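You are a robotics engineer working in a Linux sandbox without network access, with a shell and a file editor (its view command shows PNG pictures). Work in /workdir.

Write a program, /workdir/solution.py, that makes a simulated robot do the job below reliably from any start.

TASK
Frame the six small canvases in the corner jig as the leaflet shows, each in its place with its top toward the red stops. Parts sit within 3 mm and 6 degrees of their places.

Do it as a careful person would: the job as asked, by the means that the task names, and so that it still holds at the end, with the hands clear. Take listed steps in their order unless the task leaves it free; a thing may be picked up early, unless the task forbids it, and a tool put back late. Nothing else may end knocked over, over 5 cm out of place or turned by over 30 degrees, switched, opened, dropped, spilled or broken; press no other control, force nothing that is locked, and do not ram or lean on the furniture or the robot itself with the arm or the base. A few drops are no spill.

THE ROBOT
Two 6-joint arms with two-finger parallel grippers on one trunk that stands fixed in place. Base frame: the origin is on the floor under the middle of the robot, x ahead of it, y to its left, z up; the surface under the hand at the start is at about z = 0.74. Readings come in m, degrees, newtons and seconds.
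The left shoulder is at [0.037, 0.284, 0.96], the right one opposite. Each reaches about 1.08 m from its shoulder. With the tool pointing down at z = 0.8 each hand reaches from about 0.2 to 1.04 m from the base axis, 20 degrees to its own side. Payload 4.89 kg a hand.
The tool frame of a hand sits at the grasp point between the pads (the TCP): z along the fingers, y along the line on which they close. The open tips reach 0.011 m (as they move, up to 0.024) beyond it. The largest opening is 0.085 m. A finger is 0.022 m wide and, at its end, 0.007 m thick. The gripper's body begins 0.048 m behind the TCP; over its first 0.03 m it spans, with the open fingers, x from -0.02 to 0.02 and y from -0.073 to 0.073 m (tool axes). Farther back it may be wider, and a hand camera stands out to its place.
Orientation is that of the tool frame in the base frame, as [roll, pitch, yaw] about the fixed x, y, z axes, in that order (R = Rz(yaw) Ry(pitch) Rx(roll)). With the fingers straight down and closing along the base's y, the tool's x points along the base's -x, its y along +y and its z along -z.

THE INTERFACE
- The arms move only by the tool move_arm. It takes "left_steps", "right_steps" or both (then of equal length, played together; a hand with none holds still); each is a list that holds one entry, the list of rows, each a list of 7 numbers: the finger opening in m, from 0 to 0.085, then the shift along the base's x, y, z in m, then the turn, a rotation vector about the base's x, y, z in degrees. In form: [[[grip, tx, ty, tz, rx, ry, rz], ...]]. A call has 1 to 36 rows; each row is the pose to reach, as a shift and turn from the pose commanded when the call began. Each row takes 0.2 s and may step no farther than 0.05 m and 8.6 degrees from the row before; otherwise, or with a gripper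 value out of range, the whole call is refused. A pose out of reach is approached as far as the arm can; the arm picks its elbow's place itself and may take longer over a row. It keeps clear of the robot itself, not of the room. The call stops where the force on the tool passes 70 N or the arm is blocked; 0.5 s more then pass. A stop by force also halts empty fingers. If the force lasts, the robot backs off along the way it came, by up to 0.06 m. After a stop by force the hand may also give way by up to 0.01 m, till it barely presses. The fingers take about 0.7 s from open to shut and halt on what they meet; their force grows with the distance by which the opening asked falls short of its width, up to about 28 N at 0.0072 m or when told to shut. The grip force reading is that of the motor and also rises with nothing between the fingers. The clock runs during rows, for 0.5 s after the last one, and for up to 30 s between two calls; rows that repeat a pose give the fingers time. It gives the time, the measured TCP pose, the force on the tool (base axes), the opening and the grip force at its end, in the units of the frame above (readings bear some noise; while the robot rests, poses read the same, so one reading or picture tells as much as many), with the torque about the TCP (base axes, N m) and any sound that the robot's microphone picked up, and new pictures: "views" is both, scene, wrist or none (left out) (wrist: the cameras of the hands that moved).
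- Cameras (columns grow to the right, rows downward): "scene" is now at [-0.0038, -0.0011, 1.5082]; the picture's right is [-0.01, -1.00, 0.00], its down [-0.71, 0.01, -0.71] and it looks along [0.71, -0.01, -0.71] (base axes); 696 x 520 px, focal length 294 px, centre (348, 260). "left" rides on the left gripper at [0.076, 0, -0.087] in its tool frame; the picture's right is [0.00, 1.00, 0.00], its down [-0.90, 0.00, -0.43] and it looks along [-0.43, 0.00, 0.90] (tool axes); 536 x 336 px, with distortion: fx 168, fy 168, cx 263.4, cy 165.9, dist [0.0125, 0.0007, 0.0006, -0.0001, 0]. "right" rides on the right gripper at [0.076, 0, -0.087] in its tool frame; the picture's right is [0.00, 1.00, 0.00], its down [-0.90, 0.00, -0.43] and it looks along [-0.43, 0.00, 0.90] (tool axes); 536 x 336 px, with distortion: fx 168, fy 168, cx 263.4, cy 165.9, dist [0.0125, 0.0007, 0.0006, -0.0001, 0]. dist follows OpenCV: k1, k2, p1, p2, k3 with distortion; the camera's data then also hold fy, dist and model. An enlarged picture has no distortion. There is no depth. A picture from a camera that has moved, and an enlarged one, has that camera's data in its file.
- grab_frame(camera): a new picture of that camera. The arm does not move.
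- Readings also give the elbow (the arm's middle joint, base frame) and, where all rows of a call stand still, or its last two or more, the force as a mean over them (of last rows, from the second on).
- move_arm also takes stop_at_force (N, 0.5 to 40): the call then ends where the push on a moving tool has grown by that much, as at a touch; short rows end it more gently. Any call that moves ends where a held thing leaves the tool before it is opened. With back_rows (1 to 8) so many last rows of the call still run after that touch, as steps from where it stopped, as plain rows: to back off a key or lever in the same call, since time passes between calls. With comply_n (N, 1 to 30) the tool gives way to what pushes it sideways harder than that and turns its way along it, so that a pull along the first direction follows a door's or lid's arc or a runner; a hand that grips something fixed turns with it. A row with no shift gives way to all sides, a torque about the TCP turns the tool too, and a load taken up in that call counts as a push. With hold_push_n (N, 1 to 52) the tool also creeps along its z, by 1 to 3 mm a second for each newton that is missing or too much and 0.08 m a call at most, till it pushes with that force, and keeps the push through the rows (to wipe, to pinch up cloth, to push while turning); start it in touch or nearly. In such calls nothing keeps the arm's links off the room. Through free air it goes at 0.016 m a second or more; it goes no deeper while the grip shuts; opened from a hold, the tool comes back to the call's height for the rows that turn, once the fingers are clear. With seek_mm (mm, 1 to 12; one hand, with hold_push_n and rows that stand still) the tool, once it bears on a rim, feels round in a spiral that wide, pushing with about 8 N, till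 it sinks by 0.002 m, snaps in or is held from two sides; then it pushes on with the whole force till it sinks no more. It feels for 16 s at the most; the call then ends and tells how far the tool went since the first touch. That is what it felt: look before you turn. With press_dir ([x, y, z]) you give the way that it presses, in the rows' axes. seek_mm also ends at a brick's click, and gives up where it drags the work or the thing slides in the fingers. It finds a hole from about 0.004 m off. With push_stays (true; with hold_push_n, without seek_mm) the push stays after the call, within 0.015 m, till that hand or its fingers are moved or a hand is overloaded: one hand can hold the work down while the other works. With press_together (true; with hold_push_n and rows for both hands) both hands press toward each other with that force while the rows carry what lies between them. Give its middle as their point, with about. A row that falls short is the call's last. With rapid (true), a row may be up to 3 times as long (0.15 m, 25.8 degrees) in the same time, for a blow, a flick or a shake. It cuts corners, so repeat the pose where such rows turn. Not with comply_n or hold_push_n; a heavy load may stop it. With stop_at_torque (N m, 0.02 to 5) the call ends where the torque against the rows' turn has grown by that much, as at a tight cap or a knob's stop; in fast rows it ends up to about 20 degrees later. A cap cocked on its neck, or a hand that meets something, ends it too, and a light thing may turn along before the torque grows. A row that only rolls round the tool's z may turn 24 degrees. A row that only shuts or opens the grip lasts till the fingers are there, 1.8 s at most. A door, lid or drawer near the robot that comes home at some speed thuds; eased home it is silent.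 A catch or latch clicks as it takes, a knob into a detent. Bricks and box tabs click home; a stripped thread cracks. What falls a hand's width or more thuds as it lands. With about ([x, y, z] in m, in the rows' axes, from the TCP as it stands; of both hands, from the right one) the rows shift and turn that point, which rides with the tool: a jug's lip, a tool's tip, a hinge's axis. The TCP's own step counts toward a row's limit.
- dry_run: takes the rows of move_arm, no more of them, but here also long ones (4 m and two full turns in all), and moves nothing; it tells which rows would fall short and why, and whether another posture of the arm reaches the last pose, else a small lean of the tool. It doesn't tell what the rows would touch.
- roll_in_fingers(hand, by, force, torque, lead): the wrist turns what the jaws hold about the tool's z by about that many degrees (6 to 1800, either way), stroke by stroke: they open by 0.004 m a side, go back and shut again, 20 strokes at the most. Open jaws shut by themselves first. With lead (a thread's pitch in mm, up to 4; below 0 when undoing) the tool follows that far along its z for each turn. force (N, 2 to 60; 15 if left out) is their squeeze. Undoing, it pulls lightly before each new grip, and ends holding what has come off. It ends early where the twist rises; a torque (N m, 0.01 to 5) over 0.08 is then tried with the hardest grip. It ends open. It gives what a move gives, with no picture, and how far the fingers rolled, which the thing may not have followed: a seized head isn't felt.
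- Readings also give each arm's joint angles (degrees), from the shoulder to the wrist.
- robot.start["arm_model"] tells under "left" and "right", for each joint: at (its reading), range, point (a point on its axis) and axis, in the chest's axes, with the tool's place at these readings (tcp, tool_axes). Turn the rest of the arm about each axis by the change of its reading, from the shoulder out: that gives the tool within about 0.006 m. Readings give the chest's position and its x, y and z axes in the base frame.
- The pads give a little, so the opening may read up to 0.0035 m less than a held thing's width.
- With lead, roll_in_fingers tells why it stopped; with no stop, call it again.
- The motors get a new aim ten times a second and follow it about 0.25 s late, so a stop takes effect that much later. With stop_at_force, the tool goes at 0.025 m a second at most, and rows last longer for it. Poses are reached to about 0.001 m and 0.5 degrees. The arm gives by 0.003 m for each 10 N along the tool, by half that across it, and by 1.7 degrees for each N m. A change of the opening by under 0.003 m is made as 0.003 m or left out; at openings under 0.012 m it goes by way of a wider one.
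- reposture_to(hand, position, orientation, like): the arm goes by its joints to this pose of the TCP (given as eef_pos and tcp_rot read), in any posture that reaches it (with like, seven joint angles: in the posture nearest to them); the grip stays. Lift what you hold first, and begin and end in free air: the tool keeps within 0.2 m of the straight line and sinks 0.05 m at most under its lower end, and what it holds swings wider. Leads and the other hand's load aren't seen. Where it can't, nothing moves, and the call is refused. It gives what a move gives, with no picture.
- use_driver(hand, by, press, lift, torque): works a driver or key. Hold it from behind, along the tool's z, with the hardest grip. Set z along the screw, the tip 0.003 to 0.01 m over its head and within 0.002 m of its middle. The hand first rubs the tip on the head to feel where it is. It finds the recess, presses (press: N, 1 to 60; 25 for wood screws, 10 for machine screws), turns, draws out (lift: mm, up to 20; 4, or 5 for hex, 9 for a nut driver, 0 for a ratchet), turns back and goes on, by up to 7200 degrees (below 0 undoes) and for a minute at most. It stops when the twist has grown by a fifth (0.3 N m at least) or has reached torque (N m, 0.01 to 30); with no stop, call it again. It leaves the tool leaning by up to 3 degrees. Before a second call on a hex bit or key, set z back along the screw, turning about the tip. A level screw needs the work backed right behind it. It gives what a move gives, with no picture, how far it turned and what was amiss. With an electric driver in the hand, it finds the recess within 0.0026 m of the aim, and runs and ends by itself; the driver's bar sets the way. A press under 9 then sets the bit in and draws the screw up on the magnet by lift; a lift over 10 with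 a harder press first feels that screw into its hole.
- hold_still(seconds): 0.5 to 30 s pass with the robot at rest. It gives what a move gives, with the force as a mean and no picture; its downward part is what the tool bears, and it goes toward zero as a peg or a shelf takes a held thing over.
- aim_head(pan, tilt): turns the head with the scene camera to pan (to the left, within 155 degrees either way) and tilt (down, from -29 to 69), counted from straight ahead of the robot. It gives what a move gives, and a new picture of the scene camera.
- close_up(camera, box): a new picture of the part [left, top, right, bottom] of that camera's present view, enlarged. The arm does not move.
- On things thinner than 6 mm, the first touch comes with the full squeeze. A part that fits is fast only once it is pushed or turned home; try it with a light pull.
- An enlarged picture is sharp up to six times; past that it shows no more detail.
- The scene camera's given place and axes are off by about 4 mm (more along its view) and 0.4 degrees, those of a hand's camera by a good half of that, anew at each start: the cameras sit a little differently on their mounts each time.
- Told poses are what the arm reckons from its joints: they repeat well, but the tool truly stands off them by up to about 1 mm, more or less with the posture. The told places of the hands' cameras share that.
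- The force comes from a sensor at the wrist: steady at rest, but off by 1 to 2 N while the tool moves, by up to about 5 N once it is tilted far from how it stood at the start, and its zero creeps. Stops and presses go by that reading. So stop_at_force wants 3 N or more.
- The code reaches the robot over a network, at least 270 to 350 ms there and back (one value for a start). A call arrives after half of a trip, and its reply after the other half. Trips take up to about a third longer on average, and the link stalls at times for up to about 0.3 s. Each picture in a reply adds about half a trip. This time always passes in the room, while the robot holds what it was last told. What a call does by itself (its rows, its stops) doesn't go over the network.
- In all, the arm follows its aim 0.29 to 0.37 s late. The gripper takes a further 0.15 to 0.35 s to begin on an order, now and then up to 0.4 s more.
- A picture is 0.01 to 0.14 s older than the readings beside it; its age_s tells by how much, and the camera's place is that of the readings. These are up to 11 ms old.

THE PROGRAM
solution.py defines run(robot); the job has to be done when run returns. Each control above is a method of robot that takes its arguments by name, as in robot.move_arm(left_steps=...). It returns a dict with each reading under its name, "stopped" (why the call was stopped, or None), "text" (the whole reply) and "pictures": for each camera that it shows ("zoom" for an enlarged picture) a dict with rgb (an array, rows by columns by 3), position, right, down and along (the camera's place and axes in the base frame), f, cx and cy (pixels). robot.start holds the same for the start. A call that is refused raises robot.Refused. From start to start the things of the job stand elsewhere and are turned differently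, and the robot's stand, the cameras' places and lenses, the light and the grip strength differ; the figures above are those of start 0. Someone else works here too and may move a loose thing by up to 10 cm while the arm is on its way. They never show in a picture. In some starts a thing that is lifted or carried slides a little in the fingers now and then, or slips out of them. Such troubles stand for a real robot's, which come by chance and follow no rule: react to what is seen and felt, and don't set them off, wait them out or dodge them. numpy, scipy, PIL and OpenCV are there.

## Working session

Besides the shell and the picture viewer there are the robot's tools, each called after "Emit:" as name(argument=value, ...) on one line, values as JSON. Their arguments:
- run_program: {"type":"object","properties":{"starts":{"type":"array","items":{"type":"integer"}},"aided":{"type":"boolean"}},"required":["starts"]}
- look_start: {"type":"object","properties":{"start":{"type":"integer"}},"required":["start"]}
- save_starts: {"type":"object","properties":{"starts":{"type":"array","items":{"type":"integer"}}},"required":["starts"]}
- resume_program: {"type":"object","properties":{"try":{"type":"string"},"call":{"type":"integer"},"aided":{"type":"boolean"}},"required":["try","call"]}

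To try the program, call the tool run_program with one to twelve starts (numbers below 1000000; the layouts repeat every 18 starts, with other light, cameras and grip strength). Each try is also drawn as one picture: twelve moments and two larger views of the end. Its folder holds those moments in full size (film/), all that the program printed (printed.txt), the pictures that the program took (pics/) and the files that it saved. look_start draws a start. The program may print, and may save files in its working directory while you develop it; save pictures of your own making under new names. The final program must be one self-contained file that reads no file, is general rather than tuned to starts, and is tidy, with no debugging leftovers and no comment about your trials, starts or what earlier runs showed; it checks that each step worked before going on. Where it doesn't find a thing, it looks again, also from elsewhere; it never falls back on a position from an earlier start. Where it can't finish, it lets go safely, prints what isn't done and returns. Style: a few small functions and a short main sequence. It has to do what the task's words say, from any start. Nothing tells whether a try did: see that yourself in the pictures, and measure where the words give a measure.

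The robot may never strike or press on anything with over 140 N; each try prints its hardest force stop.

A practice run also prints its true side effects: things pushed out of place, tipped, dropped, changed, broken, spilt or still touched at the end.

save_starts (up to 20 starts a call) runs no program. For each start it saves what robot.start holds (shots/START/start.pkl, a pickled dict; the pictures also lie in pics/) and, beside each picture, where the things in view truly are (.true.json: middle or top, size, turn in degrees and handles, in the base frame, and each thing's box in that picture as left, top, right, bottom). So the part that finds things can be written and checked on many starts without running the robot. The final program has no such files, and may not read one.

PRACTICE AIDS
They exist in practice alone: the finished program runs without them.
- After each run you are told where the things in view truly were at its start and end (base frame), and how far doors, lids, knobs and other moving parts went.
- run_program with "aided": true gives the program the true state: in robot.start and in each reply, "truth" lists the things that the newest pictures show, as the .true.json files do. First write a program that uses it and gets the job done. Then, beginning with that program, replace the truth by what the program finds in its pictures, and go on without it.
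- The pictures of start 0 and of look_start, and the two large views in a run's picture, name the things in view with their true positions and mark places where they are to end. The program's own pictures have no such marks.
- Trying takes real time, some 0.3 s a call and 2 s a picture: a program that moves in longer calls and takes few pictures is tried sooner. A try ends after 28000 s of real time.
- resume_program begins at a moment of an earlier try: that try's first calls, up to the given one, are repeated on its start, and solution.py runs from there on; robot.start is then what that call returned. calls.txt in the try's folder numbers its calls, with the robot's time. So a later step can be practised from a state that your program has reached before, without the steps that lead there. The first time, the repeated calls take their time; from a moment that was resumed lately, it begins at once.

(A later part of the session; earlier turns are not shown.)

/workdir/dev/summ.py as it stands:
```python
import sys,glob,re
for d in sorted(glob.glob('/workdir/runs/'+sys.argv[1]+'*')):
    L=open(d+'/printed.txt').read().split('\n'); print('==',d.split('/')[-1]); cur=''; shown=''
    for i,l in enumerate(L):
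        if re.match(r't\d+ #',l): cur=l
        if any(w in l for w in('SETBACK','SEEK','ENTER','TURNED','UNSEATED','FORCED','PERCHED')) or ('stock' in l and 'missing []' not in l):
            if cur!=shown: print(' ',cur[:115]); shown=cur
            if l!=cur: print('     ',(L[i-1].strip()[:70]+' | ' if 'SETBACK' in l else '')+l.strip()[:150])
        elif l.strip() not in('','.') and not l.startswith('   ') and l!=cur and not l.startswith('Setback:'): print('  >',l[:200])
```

Emit:
run_program(starts=[1], aided=true)

```text
start 1: the program ran to its end; ended at 845 s after 476 calls; force stops 0; side effects: none; picture: runs/019_start1/film.png
truly, at the start (base frame, m): long frame bar middle [0.555, -0.007, 0.752], turned 0.0 degrees; short frame bar middle [0.571, 0.062, 0.752], turned 4.0 degrees; long frame bar middle [0.565, -0.398, 0.752], turned 0.0 degrees; short frame bar middle [0.549, -0.481, 0.752], turned 2.0 degrees; bow tie key middle [0.459, -0.352, 0.747], turned -156.0 degrees; bow tie key middle [0.707, -0.536, 0.747], turned 43.0 degrees; bow tie key middle [0.447, 0.231, 0.747], turned -123.0 degrees; bow tie key middle [0.522, 0.134, 0.747], turned -49.0 degrees; mounting batten middle [0.722, 0.22, 0.748], turned 70.0 degrees; mounting batten middle [0.548, -0.56, 0.748], turned -4.0 degrees; dandelion canvas middle [0.657, -0.636, 0.751], turned 92.0 degrees; zebra canvas middle [0.448, -0.282, 0.748], turned 47.0 degrees; ladybird canvas middle [0.714, -0.006, 0.751], turned 0.0 degrees; leopard canvas middle [0.514, 0.315, 0.748], turned -174.0 degrees; ginkgo canvas middle [0.866, -0.591, 0.748], turned -131.0 degrees; knot canvas middle [0.845, 0.089, 0.75], turned 4.0 degrees
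truly, at the end (base frame, m): long frame bar middle [0.536, -0.205, 0.761], turned -90.0 degrees; short frame bar middle [0.615, -0.3, 0.761], turned 0.0 degrees; long frame bar middle [0.694, -0.205, 0.761], turned 90.0 degrees; short frame bar middle [0.615, -0.11, 0.761], turned 180.0 degrees; bow tie key middle [0.544, -0.118, 0.756], turned -135.0 degrees; bow tie key middle [0.686, -0.292, 0.756], turned 45.0 degrees; bow tie key middle [0.544, -0.292, 0.756], turned 135.0 degrees; bow tie key middle [0.686, -0.118, 0.756], turned -45.0 degrees; mounting batten middle [0.657, -0.205, 0.765], turned 90.0 degrees; mounting batten middle [0.573, -0.204, 0.765], turned 90.0 degrees; dandelion canvas middle [0.658, -0.139, 0.776], turned -90.0 degrees; zebra canvas middle [0.658, -0.206, 0.773], turned 90.0 degrees; ladybird canvas middle [0.658, -0.271, 0.776], turned -90.0 degrees; leopard canvas middle [0.573, -0.138, 0.773], turned -90.0 degrees; ginkgo canvas middle [0.573, -0.204, 0.773], turned -90.0 degrees; knot canvas middle [0.574, -0.271, 0.775], turned -90.0 degrees
                                                                                                                                                                                                                                                                                                                                                                                                                                                                                                                                                                                                                                                                                                                                                                                                                                                                                                                                                                                                                                                                                                                                                                                                                                                                                                                                                  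                                                                                                                                                                                                                                                                                                                                                                                                                                                                                                                                                                                                                                                                                                                                                                                                                                                                                                                                                                                                                                                                                                                                                                                                                                                .
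```

```bash
cd /workdir/dev; python3 summ.py 019 | awk '!seen[$0]++' | head -20; grep -E "jaws 4[789]" ../runs/019_start1/printed.txt | tr '\n' ';'; echo; grep -E "measure_seat|put_in" ../runs/019_start1/printed.txt | awk '{print substr($2,1,1) substr($2,9,1),$3,$4,$5,$6,$8}' | tr '\n' ';' | cut -c1-1700
```

```text
== 019_start1
  t34 #21 long bar left from [0.556, -0.008] w 10 lean 0 skew 0 to [-0.079, 0.0]  
      fit7 sight 0.16 [-7.9 14.9 0.0|0.0 0.0 -5.7] f201 | SETBACK the long bar is not where it was seen
  t57 #28 long bar left from [0.535, -0.03] w 10 lean 0 skew 0 to [-0.079, 0.0]  
      #36 guard None z 0.8206 [0.1, -0.4, -0.7]  the held thing left the too | SETBACK the part has slipped in the fingers
  t244 #129 bow tie key right from [0.459, -0.353] w 13.6 lean 0 skew 0 to [-0.071, 0.087]  
      #147 SEEK None z 0.7815 [1.5, -0.3, 0.9]  it sank and bears again, or is held fro ['the right tool went since the first touch: [-0.0012, 0.001, 0.0]']
  t380 #210 bow tie key right from [0.45, 0.231] w 13.6 lean 0 skew 0 to [-0.071, -0.087]  
      #228 SEEK None z 0.7817 [1.6, 0.4, 0.7]  it sank and bears again, or is held fro ['the right tool went since the first touch: [-0.0014, 0.0012, 0.0001
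  > All six canvases are framed.
  > JIG [0.6158, -0.2061, 0.7492] -0.23 t 845.0 cpu 54
   jaws 49.3 asked 41.4 F 22.4;   jaws 49.3 asked 35.8 F 23.0;   jaws 49.3 asked 41.4 F 22.3;   jaws 49.3 asked 48.2 F 1.8;   jaws 48.6 asked 48.2 F 1.2;   jaws 49.3 asked 48.2 F 0.6;   jaws 48.6 asked 48.2 F 1.4;   jaws 49.3 asked 48.2 F 1.4;   jaws 48.3 asked 46.9 F 4.1;   jaws 49.3 asked 48.2 F 2.1;
ms 0.69 [0.2 1.7 -0.6|0.0 -0.1];p 0.74 [-0.1 0.2 0.7|0.4 0.1];ms 0.77 [0.1 1.2 0.4|0.0 0.0];p 0.65 [0.3 -0.1 -0.5|-0.2 -0.0];ms 0.74 [0.3 0.3 -0.7|0.0 -0.1];p 0.73 [-0.5 -0.8 -0.6|-0.6 0.2];ms 0.73 [-0.4 0.6 0.1|0.0 -0.0];p 0.79 [0.3 -0.4 -0.1|-0.6 0.1];ms 0.60 [0.1 0.5 -0.0|0.0 -0.0];ms 0.58 [0.8 -0.1 0.1|0.0 0.0];p 0.71 [-0.7 0.3 0.1|-0.6 0.3];ms 0.69 [1.0 -0.4 0.2|0.0 0.3];ms 0.68 [-1.2 0.5 0.2|0.0 0.2];p 0.70 [-0.9 0.3 -0.5|1.0 -0.1];ms 0.56 [0.4 -0.1 -0.0|0.0 0.5];ms 0.53 [-0.4 -1.0 -0.1|0.0 -0.1];p 0.69 [-0.1 0.2 1.6|0.2 0.2];ms 0.66 [-1.1 0.9 0.1|0.0 0.5];ms 0.56 [-0.4 -0.3 0.3|0.0 0.6];p 0.69 [-0.6 1.1 0.4|3.8 0.0];ms 0.76 [-0.6 0.6 0.0|0.0 0.2];ms 0.69 [-0.6 -0.0 -0.0|0.0 0.3];p 0.72 [0.0 -0.1 0.7|0.1 0.2];ms 0.71 [-1.4 1.6 0.0|0.0 0.1];ms 0.68 [-0.0 -0.7 0.1|0.0 0.2];p 0.70 [0.1 0.5 0.9|0.3 0.0];ms 0.74 [0.4 -0.3 0.3|0.0 0.1];p 0.89 [-0.0 -0.6 -1.9|-0.4 -0.0];ms 0.73 [-0.0 -0.9 0.2|0.0 0.0];p 0.71 [0.1 -0.1 -1.3|1.3 -0.1];ms 0.67 [0.2 -0.6 0.1|0.0 -0.1];p 0.87 [0.2 0.4 -1.2|0.7 -0.1];ms 0.78 [0.6 -0.2 0.5|0.0 0.2];p 0.89 [-0.5 0.4 -2.4|-0.1 -0.4];ms 0.75 [0.4 0.4 0.1|0.0 0.3];p 0.72 [0.1 -0.5 -1.3|1.7 -0.0];ms 0.70 [0.2 1.1 0.2|0.0 0.1];p 0.66 [-0.1 -0.6 -0.9|1.6 -0.1];
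```

```bash
cd /workdir/dev && grep -A17 -E "^t244|^t380" ../runs/019_start1/printed.txt | cut -c1-100 | grep -v "^--" | head -40
```

```text
t244 #129 bow tie key right from [0.459, -0.353] w 13.6 lean 0 skew 0 to [-0.071, 0.087]  
   fit37 sight 0.65 [0.3 0.1 0.3|0.0 0.0 -1.6] f820
   #134 guard 6 z 0.7716 [0.5, 0.4, 0.5]  
   jaws 13.1 asked 0.0 F 23.0
   fit38 measure_hold 0.68 [0.1 -0.3 -0.8|-0.2 0.7 -0.3] f382
   fit39 measure_hold 0.65 [-0.4 -0.2 0.6|0.2 -0.5 0.1] f382
   fit40 measure_seat 0.60 [0.1 0.5 -0.0|0.0 0.0 -0.0] f382
   fit41 measure_seat 0.58 [0.8 -0.1 0.1|0.0 0.0 0.0] f382
   fit42 measure_hold 0.66 [0.1 -0.1 -0.1|-0.3 -0.1 0.0] f681
   fit43 measure_hold 0.67 [0.1 -0.2 -0.2|-0.9 -0.2 -0.1] f681
   #145 guard 8 z 0.7955 [0.4, 0.3, 0.8]  
   #146 guard 12 z 0.7874 [-1.3, -0.9, 10.5]  
   #147 SEEK None z 0.7815 [1.5, -0.3, 0.9]  it sank and bears again, or is held fro ['the right too
   #152 guard 8 z 0.7883 [0.6, 0.2, 1.3]  the force on the tool changed by as muc 
   fit44 put_in 0.71 [-0.7 0.3 0.1|-0.6 -0.7 0.3] f845
t290 #156 bow tie key left from [0.525, 0.133] w 13.6 lean 0 skew 0 to [0.071, 0.087]  
   fit45 sight 0.70 [1.8 1.3 -0.2|0.0 0.0 -1.1] f842
   #162 guard 6 z 0.7719 [0.3, 0.1, -0.2]  
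t380 #210 bow tie key right from [0.45, 0.231] w 13.6 lean 0 skew 0 to [-0.071, -0.087]  
   fit61 sight 0.70 [-0.7 2.1 0.3|0.0 0.0 0.6] f808
   #215 guard 6 z 0.7712 [0.7, -0.1, 0.2]  
   jaws 13.1 asked 0.0 F 22.7
   fit62 measure_hold 0.74 [-0.2 -0.0 0.1|0.1 -0.3 0.2] f385
   fit63 measure_hold 0.74 [-0.2 0.0 0.2|0.3 -0.2 0.2] f385
   fit64 measure_seat 0.66 [-1.1 0.9 0.1|0.0 0.0 0.5] f385
   fit65 measure_seat 0.56 [-0.4 -0.3 0.3|0.0 0.0 0.6] f385
   fit66 measure_hold 0.66 [-0.1 -0.0 0.1|-0.1 -0.1 -0.0] f680
   fit67 measure_hold 0.66 [-0.2 -0.1 0.2|-0.3 -0.0 -0.0] f680
   #226 guard 8 z 0.7945 [0.6, 0.0, 0.7]  
   #227 guard 12 z 0.7883 [0.7, 0.1, 0.5]  the force on the tool changed by as muc 
   #228 SEEK None z 0.7817 [1.6, 0.4, 0.7]  it sank and bears again, or is held fro ['the right tool
   #233 guard 8 z 0.7881 [0.6, 0.2, 0.7]  the force on the tool changed by as muc 
   fit68 put_in 0.69 [-0.6 1.1 0.4|3.8 -0.7 0.0] f858
t430 #237 batten left from [0.724, 0.219] w 49.4 lean 0 skew 0 to [0.042, 0.0]  
   fit69 sight 0.76 [0.4 2.1 -0.4|0.0 0.0 0.1] f214
   #243 guard 6 z 0.7651 [0.2, 0.6, 0.4]  
```

Emit:
run_program(starts=[2,3,4,13], aided=true)

```text
start 2: the program ran to its end; ended at 902 s after 512 calls; force stops 0; side effects: none; picture: runs/020_start2/film.png
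truly, at the start (base frame, m): long frame bar middle [0.562, -0.066, 0.752], turned 89.0 degrees; short frame bar middle [0.67, 0.168, 0.752], turned -72.0 degrees; long frame bar middle [0.657, -0.303, 0.752], turned -4.0 degrees; short frame bar middle [0.665, -0.371, 0.752], turned 0.0 degrees; bow tie key middle [0.886, -0.52, 0.747], turned -138.0 degrees; bow tie key middle [0.748, -0.559, 0.747], turned 51.0 degrees; bow tie key middle [0.662, 0.372, 0.747], turned -26.0 degrees; bow tie key middle [0.706, 0.333, 0.747], turned 108.0 degrees; mounting batten middle [0.876, 0.399, 0.748], turned 11.0 degrees; mounting batten middle [0.664, -0.472, 0.748], turned 6.0 degrees; dandelion canvas middle [0.983, -0.507, 0.751], turned -133.0 degrees; zebra canvas middle [0.853, -0.415, 0.748], turned -144.0 degrees; ladybird canvas middle [0.953, 0.256, 0.751], turned -88.0 degrees; leopard canvas middle [0.795, 0.219, 0.748], turned 29.0 degrees; ginkgo canvas middle [0.982, -0.389, 0.748], turned -14.0 degrees; knot canvas middle [0.793, 0.119, 0.75], turned -112.0 degrees
truly, at the end (base frame, m): long frame bar middle [0.636, -0.105, 0.761], turned -90.0 degrees; short frame bar middle [0.715, -0.01, 0.761], turned -180.0 degrees; long frame bar middle [0.794, -0.105, 0.761], turned 90.0 degrees; short frame bar middle [0.715, -0.199, 0.761], turned 0.0 degrees; bow tie key middle [0.786, -0.192, 0.756], turned -135.0 degrees; bow tie key middle [0.644, -0.192, 0.756], turned 135.0 degrees; bow tie key middle [0.786, -0.018, 0.756], turned -45.0 degrees; bow tie key middle [0.644, -0.018, 0.756], turned 45.0 degrees; mounting batten middle [0.673, -0.104, 0.765], turned -90.0 degrees; mounting batten middle [0.757, -0.104, 0.765], turned 90.0 degrees;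 dandelion canvas middle [0.757, -0.038, 0.776], turned -90.0 degrees; zebra canvas middle [0.757, -0.104, 0.773], turned -90.0 degrees; ladybird canvas middle [0.757, -0.17, 0.776], turned -90.0 degrees; leopard canvas middle [0.673, -0.038, 0.773], turned -90.0 degrees; ginkgo canvas middle [0.673, -0.104, 0.773], turned -90.0 degrees; knot canvas middle [0.672, -0.17, 0.775], turned -90.0 degrees
                                                                                                                                                                                                                                                                                                                                                                                                                                                                                                                                                                                                                                                                                                                                                                                                                                                                                                                                                                                                                                                                                                                                                                                                                                                                                                                                                                                                                                                                                                                                                                                                                                                                                                                                                                                                                                                                                                                                                                                                                                                                             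                                                                                                                                                                                                                                                                                                                                                                                                                                                                                                                     .

start 3: the program ran to its end; ended at 945 s after 448 calls; force stops 0; side effects: none; picture: runs/020_start3/film.png
truly, at the start (base frame, m): long frame bar middle [0.73, 0.084, 0.752], turned 5.0 degrees; short frame bar middle [0.699, 0.162, 0.752], turned 4.0 degrees; long frame bar middle [0.716, -0.275, 0.752], turned 6.0 degrees; short frame bar middle [0.674, -0.375, 0.752], turned -3.0 degrees; bow tie key middle [0.863, -0.306, 0.747], turned -116.0 degrees; bow tie key middle [0.995, 0.187, 0.747], turned -13.0 degrees; bow tie key middle [0.597, 0.234, 0.747], turned 22.0 degrees; mounting batten middle [0.695, 0.325, 0.748], turned 83.0 degrees; mounting batten middle [0.701, -0.461, 0.748], turned 2.0 degrees; dandelion canvas middle [0.739, -0.54, 0.751], turned -98.0 degrees; zebra canvas middle [0.888, -0.388, 0.748], turned 3.0 degrees; ladybird canvas middle [1.038, 0.264, 0.751], turned -145.0 degrees; leopard canvas middle [0.898, 0.21, 0.748], turned 27.0 degrees; ginkgo canvas middle [1.045, -0.442, 0.748], turned 146.0 degrees; knot canvas middle [0.804, 0.377, 0.75], turned 154.0 degrees; teal t-shirt middle [0.722, 0.624, 0.766], its own corners (two of the hem, then the upper outer ends) [[0.74, 0.616, 0.741], [0.706,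 0.675, 0.741], [0.684, 0.711, 0.745], [0.788, 0.551, 0.741]], the middle of its top edge [0.722, 0.739, 0.741], 24% lying open
truly, at the end (base frame, m): long frame bar middle [0.686, -0.105, 0.761], turned -90.0 degrees; short frame bar middle [0.766, -0.01, 0.761], turned 180.0 degrees; long frame bar middle [0.844, -0.105, 0.761], turned 90.0 degrees; short frame bar middle [0.765, -0.2, 0.761], turned 0.0 degrees; bow tie key middle [0.836, -0.192, 0.756], turned -135.0 degrees; bow tie key middle [0.694, -0.018, 0.756], turned 45.0 degrees; bow tie key middle [0.836, -0.018, 0.756], turned -46.0 degrees; bow tie key middle [0.694, -0.192, 0.756], turned -45.0 degrees; mounting batten middle [0.695, 0.325, 0.748], turned 83.0 degrees; mounting batten middle [0.701, -0.461, 0.748], turned 2.0 degrees; dandelion canvas middle [0.739, -0.54, 0.751], turned -98.0 degrees; zebra canvas middle [0.888, -0.388, 0.748], turned 3.0 degrees; ladybird canvas middle [1.038, 0.264, 0.751], turned -145.0 degrees; leopard canvas middle [0.898, 0.21, 0.748], turned 27.0 degrees; ginkgo canvas middle [1.045, -0.442, 0.748], turned 146.0 degrees; knot canvas middle [0.804, 0.377, 0.75], turned 154.0 degrees
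                                                                                                                                                                                                                                                                                                                                                                                                                                                                                                                                                                                                                                                                                                                                                                                                                                                                                                                                                                                                                                                                                                                                                                                                                                                                                                                                                                                                                                                                                                                                                                                                                                                                                                                                                                                                                                                                                                                                                                                                                                                                                                                                                                                                                                                                                                                                                                                                                                                                                                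                                                                                                  .

start 4: the program ran to its end; ended at 937 s after 508 calls; force stops 0; side effects: none; picture: runs/020_start4/film.png
truly, at the start (base frame, m): long frame bar middle [0.572, 0.092, 0.752], turned -2.0 degrees; short frame bar middle [0.55, 0.17, 0.752], turned 0.0 degrees; long frame bar middle [0.559, -0.285, 0.752], turned 170.0 degrees; short frame bar middle [0.541, -0.377, 0.752], turned -2.0 degrees; bow tie key middle [0.492, -0.543, 0.747], turned 5.0 degrees; bow tie key middle [0.726, -0.27, 0.747], turned -25.0 degrees; bow tie key middle [0.763, 0.3, 0.747], turned 104.0 degrees; bow tie key middle [0.436, 0.298, 0.747], turned -82.0 degrees; mounting batten middle [0.599, 0.241, 0.748], turned -2.0 degrees; mounting batten middle [0.565, -0.45, 0.748], turned 0.0 degrees; dandelion canvas middle [0.836, -0.518, 0.751], turned -118.0 degrees; zebra canvas middle [0.727, -0.378, 0.748], turned 100.0 degrees; ladybird canvas middle [0.788, 0.213, 0.751], turned 24.0 degrees; leopard canvas middle [0.54, 0.415, 0.748], turned -144.0 degrees; ginkgo canvas middle [0.733, -0.479, 0.748], turned 114.0 degrees; knot canvas middle [0.674, 0.385, 0.75], turned -104.0 degrees
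truly, at the end (base frame, m): long frame bar middle [0.536, -0.106, 0.761], turned -90.0 degrees; short frame bar middle [0.615, -0.011, 0.761], turned -180.0 degrees; long frame bar middle [0.694, -0.106, 0.761], turned 90.0 degrees; short frame bar middle [0.615, -0.2, 0.761], turned 0.0 degrees; bow tie key middle [0.544, -0.193, 0.756], turned -44.0 degrees; bow tie key middle [0.544, -0.019, 0.756], turned 45.0 degrees; bow tie key middle [0.686, -0.192, 0.756], turned -135.0 degrees; mounting batten middle [0.573, -0.106, 0.765], turned -90.0 degrees; mounting batten middle [0.657, -0.106, 0.765], turned 90.0 degrees; dandelion canvas middle [0.656, -0.04, 0.776], turned -90.0 degrees; zebra canvas middle [0.657, -0.106, 0.773], turned 90.0 degrees; ladybird canvas middle [0.657, -0.172, 0.776], turned -90.0 degrees; leopard canvas middle [0.572, -0.04, 0.773], turned -90.0 degrees; ginkgo canvas middle [0.572, -0.106, 0.773], turned -89.0 degrees; knot canvas middle [0.573, -0.172, 0.775], turned -90.0 degrees
                                                                                                                                                                                                                                                                                                                                                                                                                                                                                                                                                                                                                                                                                                                                                                                                                                                                                                                                                                                                                                                                                                                                                                                                                                                                                                                                                                                                                  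                                                                                                                                                                                                                                                                                                                                                                                                                                                                                                                                                                                                                                                                                                                                                                                                                                                                                                                                                                                                                                                                                                                                                                                .

start 13: the program ran to its end; ended at 994 s after 566 calls; force stops 0; side effects: none; picture: runs/020_start13/film.png
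truly, at the start (base frame, m): long frame bar middle [0.703, 0.08, 0.752], turned -4.0 degrees; short frame bar middle [0.583, -0.138, 0.752], turned -88.0 degrees; long frame bar middle [0.718, -0.337, 0.752], turned -7.0 degrees; short frame bar middle [0.703, -0.433, 0.752], turned 2.0 degrees; bow tie key middle [0.798, -0.611, 0.747], turned -170.0 degrees; bow tie key middle [1.089, -0.467, 0.747], turned -162.0 degrees; bow tie key middle [0.92, 0.271, 0.747], turned 115.0 degrees; bow tie key middle [0.819, 0.277, 0.747], turned -85.0 degrees; mounting batten middle [0.736, 0.199, 0.748], turned 5.0 degrees; mounting batten middle [0.741, -0.519, 0.748], turned -5.0 degrees; dandelion canvas middle [0.905, -0.566, 0.751], turned -85.0 degrees; zebra canvas middle [1.007, -0.492, 0.748], turned 42.0 degrees; ladybird canvas middle [0.983, 0.125, 0.751], turned 40.0 degrees; leopard canvas middle [0.718, 0.304, 0.748], turned 108.0 degrees; ginkgo canvas middle [0.874, -0.435, 0.748], turned -106.0 degrees; knot canvas middle [0.885, 0.1, 0.75], turned -95.0 degrees
truly, at the end (base frame, m): long frame bar middle [0.686, -0.155, 0.761], turned -90.0 degrees; short frame bar middle [0.765, -0.06, 0.761], turned 180.0 degrees; long frame bar middle [0.844, -0.155, 0.761], turned 90.0 degrees; short frame bar middle [0.765, -0.25, 0.761], turned 0.0 degrees; bow tie key middle [0.694, -0.242, 0.756], turned 135.0 degrees; bow tie key middle [0.836, -0.068, 0.756], turned 135.0 degrees; bow tie key middle [0.694, -0.068, 0.756], turned -135.0 degrees; mounting batten middle [0.723, -0.154, 0.765], turned -90.0 degrees; mounting batten middle [0.807, -0.155, 0.765], turned 90.0 degrees; dandelion canvas middle [0.807, -0.089, 0.776], turned -90.0 degrees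; zebra canvas middle [0.807, -0.155, 0.773], turned 90.0 degrees; ladybird canvas middle [0.807, -0.221, 0.776], turned -90.0 degrees; leopard canvas middle [0.723, -0.088, 0.773], turned -90.0 degrees; ginkgo canvas middle [0.723, -0.154, 0.773], turned -90.0 degrees; knot canvas middle [0.723, -0.22, 0.775], turned -90.0 degrees
                                                                                                                                                                                                                                                                                                                                                                                                                                                                                                                                                                                                                                                                                                                                                                                                                                                                                                                                                                                                                                                                                                                                                                                                                                                                                                                                                                                                                                                                                                                                                                                                                                                                                                                                                                                                                                                                                                                                                                                                                                                                                                                                                  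                                                                                                                                                                                                                                                                                                                                                                                                                                                .
```

```bash
cd /workdir/dev; python3 summ.py 020 | awk '!seen[$0]++' | cut -c1-165 | head -42
```

```text
== 020_start13
  t659 #370 ladybird right from [0.785, 0.061] w 50 lean 0 skew 0 to [0.042, -0.066]  
      fit107 measure_hold 0.26 [-0.9 -22.8 1.6|-17.7 1.2 -0.5] f507 | SETBACK the canvas is not seen in the fingers
  > All six canvases are framed.
  > JIG [0.7655, -0.1543, 0.7489] 0.07 t 994.2 cpu 43
== 020_start2
  > JIG [0.7162, -0.1055, 0.749] -0.14 t 901.4 cpu 38
== 020_start3
  t200 #107 bow tie key left from [0.597, 0.234] w 13.6 lean 0 skew 0 to [-0.071, -0.087]  
      #126 SEEK None z 0.7821 [0.5, 0.3, 0.5]  it sank and bears again, or is held fro ['the left tool went since the first touch: [-0.0001, 0.0001, -0.0056
  t329 #178 bow tie key left from [0.865, 0.088] w 13.6 lean 0 skew 0 to [0.071, 0.087]  
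      #200 guard 8 z 0.7884 [-2.0, 1.2, 6.9] | SETBACK the left arm was held up
      stock 9 missing ['bow tie key'] [('zeb', -0.0), ('dan', 0.34), ('lad', 0.59), ('leo', 0.61), ('kno', 0.08), ('gin', 0.82)]
      ENTER bow tie key in  perched truth [0.836, -0.018, 0.756] off [98. 32. 21.] yaw -45.0/94 tilt 0/78
  t437 #236 bow tie key right from [0.845, -0.311] w 13.6 lean 0 skew 0 to [-0.071, 0.087]  
      #254 SEEK None z 0.7816 [0.4, -0.4, 1.8]  it sank and bears again, or is held fro ['the right tool went since the first touch: [0.0006, -0.0005, -0.00
      fit76 put_in 0.72 [-0.3 -0.4 -0.0|-2.5 1.2 0.4] f844 | SETBACK no bow tie key was found within reach
      stock 8 missing ['bow tie key'] [('zeb', -0.0), ('dan', 0.35), ('lad', 0.59), ('leo', 0.61), ('kno', 0.08), ('gin', 0.82)]
      ENTER bow tie key in  perched truth [0.694, -0.018, 0.756] off [-37.  -3.  32.] yaw 45.0/51 tilt 0/89
  t525 #282 bow tie key right from [0.65, -0.021] w 13.6 lean -45 skew 0 to [-0.16, 0.075] STAGE PERCHED
      fit83 sight 0.43 [-8.2 1.8 3.4|0.2 1.7 -0.8] f997 | SETBACK the bow tie key is not where it was seen
      stock 8 missing ['bow tie key'] [('zeb', -0.0), ('dan', 0.35), ('lad', 0.59), ('leo', 0.6), ('kno', 0.08), ('gin', 0.82)]
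      ENTER bow tie key in  perched truth [0.836, -0.018, 0.756] off [108.  55.  23.] yaw -46.0/-18 tilt 0/85
      ENTER bow tie key in  perched truth [0.836, -0.018, 0.756] off [108.   | SETBACK no bow tie key was found within reach
      stock 8 missing ['bow tie key'] [('zeb', -0.0), ('dan', 0.35), ('lad', 0.6), ('leo', 0.61), ('kno', 0.08), ('gin', 0.82)]
      ENTER bow tie key in  perched truth [0.836, -0.018, 0.756] off [-19. -39.  29.] yaw -46.0/-1 tilt 0/68
      ENTER bow tie key in  perched truth [0.836, -0.018, 0.756] off [-19. - | SETBACK no bow tie key was found within reach
      stock 8 missing ['bow tie key'] [('zeb', 0.0), ('dan', 0.35), ('lad', 0.59), ('leo', 0.61), ('kno', 0.08), ('gin', 0.82)]
      ENTER bow tie key in  perched truth [0.694, -0.192, 0.756] off [-142.  110.   -8.] yaw -45.0/-149 tilt 0/95
  t819 #395 bow tie key left from [0.545, -0.082] w 13.6 lean -45 skew 0 to [-0.16, 0.015] STAGE PERCHED
      fit129 sight 0.27 [-7.3 -1.5 -0.2|0.2 1.4 0.1] f998 | SETBACK the bow tie key is not where it was seen
      ENTER bow tie key in  perched truth [0.694, -0.192, 0.756] off [-162.  136.   -4.] yaw -45.0/127 tilt 0/95
  t874 #419 bow tie key left from [0.525, -0.056] w 13.6 lean -45 skew 0 to [-0.16, 0.035] STAGE PERCHED
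      fit137 sight 0.35 [-0.2 -6.9 9.6|-6.3 -1.6 -2.6] f997 | SETBACK the bow tie key is not where it was seen
      stock 8 missing ['bow tie key'] [('zeb', 0.0), ('dan', 0.34), ('lad', 0.59), ('leo', 0.61), ('kno', 0.08), ('gin', 0.82)]
      ENTER bow tie key in  perched truth [0.694, -0.192, 0.756] off [-154.  130.   38.] yaw -45.0/4 tilt 0/81
  t927 #443 bow tie key left from [0.532, -0.062] w 13.6 lean -45 skew 0 to [-0.18, 0.035] STAGE PERCHED
      fit145 sight 0.40 [-4.9 -3.6 7.5|0.5 4.0 1.5] f997 | SETBACK the bow tie key is not where it was seen
  > Not in the frame: bow tie key, batten, batten, dandelion canvas, zebra canvas, ladybird canvas, leopard canvas, ginkgo canvas, knot canvas
  > JIG [0.7653, -0.1054, 0.7492] 0.05 t 944.5 cpu 199
== 020_start4
  t564 #307 ladybird left from [0.789, 0.214] w 50 lean 0 skew 0 to [0.042, -0.066]  
```

```bash
cd /workdir/dev && grep -E "STRAY|search_near" ../runs/020_start3/printed.txt | awk '{ if ($2=="STRAY") printf "\nS %s %s%s%s", $6,$8,$9,$10; else printf " c%s",$3}' | head -30 | tr '\n' ';'; echo; sed -n 197,204p ../runs/020_start3/calls.txt | tr '\n' ';'; grep -B9 "left arm was held up" ../runs/020_start3/printed.txt | head -10 | cut -c1-110; grep -B12 "not seen in the fingers" ../runs/020_start13/printed.txt | head -13 | cut -c1-100; python3 summ.py 020_start4 | cut -c1-150
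```

```text
;S 0.60 [0.933,0.015,0.778] c0.53 c0.30;S 0.48 [0.651,-0.021,0.787] c0.52;S 0.40 [0.707,-0.04,0.779] c0.28;S 0.32 [0.647,-0.067,0.79];S 0.29 [0.805,-0.065,0.775];S 0.57 [0.545,0.033,0.758] c0.26 c0.16;S 0.33 [0.701,0.022,0.779];S 0.46 [0.557,-0.323,0.751] c0.24 c0.14;S 0.56 [0.866,-0.39,0.759] c0.29 c0.24;S 0.64 [0.932,-0.105,0.78] c0.44 c0.23;S 0.39 [0.546,0.161,0.773] c0.28 c0.07;S 0.70 [0.939,0.031,0.78] c0.48 c0.26;S 0.30 [0.704,-0.04,0.788];S 0.63 [0.544,-0.093,0.752] c0.30 c0.13;S 0.35 [0.805,-0.059,0.779] c0.50;S 0.29 [0.727,-0.047,0.766];S 0.66 [0.544,-0.082,0.749] c0.55 c0.11;S 0.53 [0.527,-0.057,0.751] c0.59 c0.16;S 0.59 [0.533,-0.063,0.792] c0.53 c0.21
197 359.7 s move_arm;198 361.4 s move_arm;199 362.6 s move_arm;200 364.8 s move_arm;201 366.0 s move_arm;202 367.7 s move_arm;203 372.8 s move_arm;204 377.6 s move_arm;   fit54 measure_hold 0.64 [-0.0 -0.3 -0.6|0.2 0.3 -0.4] f433
   fit55 measure_hold 0.72 [-0.7 -0.2 -2.2|0.8 -0.7 -0.2] f433
   fit56 measure_seat 0.73 [-0.4 0.5 -0.0|0.0 0.0 -0.1] f433
   fit57 measure_seat 0.64 [-0.2 1.0 -0.1|0.0 0.0 -0.2] f433
   fit58 measure_hold 0.66 [0.1 -0.0 0.2|-0.2 0.0 0.1] f707
   fit59 measure_hold 0.66 [0.1 -0.1 0.2|-0.6 0.0 0.2] f707
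   #194 guard 8 z 0.7959 [-0.2, 0.4, 0.5]  
   #195 guard 12 z 0.7845 [-0.1, -0.4, 0.3]  
   #200 guard 8 z 0.7884 [-2.0, 1.2, 6.9]  
   SETBACK the left arm was held up
   #366 guard 4 z 0.7633 [0.8, -0.8, 1.6]  the force on the tool changed by as muc 
   fit101 set_down 0.76 [0.5 0.2 -1.9|0.0 0.0 0.2] f473
t659 #370 ladybird right from [0.785, 0.061] w 50 lean 0 skew 0 to [0.042, -0.066]  
   fit102 sight 0.87 [-0.2 -0.4 0.5|0.0 0.0 0.1] f516
   #376 guard 6 z 0.7632 [-0.8, 0.0, 0.5]  
   #378 guard None z 0.7637 [-0.4, 0.2, 0.2]  the held thing left the tool; the comma 
   jaws 50.7 asked 48.2 F 0.0
   fit103 measure_hold 0.27 [0.6 -0.6 -0.1|-0.1 -0.0 0.0] f229
   fit104 measure_hold 0.37 [2.0 -8.7 -2.8|-27.1 0.9 0.5] f229
   fit105 measure_seat 0.72 [-0.4 0.1 0.4|0.0 0.0 -0.0] f229
   fit106 measure_hold 0.31 [-0.9 -4.6 -2.1|-3.3 0.1 0.2] f507
   fit107 measure_hold 0.26 [-0.9 -22.8 1.6|-17.7 1.2 -0.5] f507
   SETBACK the canvas is not seen in the fingers
== 020_start4
  t564 #307 ladybird left from [0.789, 0.214] w 50 lean 0 skew 0 to [0.042, -0.066]  
      #325 guard 12 z 0.7896 [-0.5, 0.3, 1.7]  the held thing left the tool; | SETBACK the part has slipped in the fingers
  > All six canvases are framed.
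  > JIG [0.6161, -0.1042, 0.7495] 0.13 t 936.9 cpu 39
```

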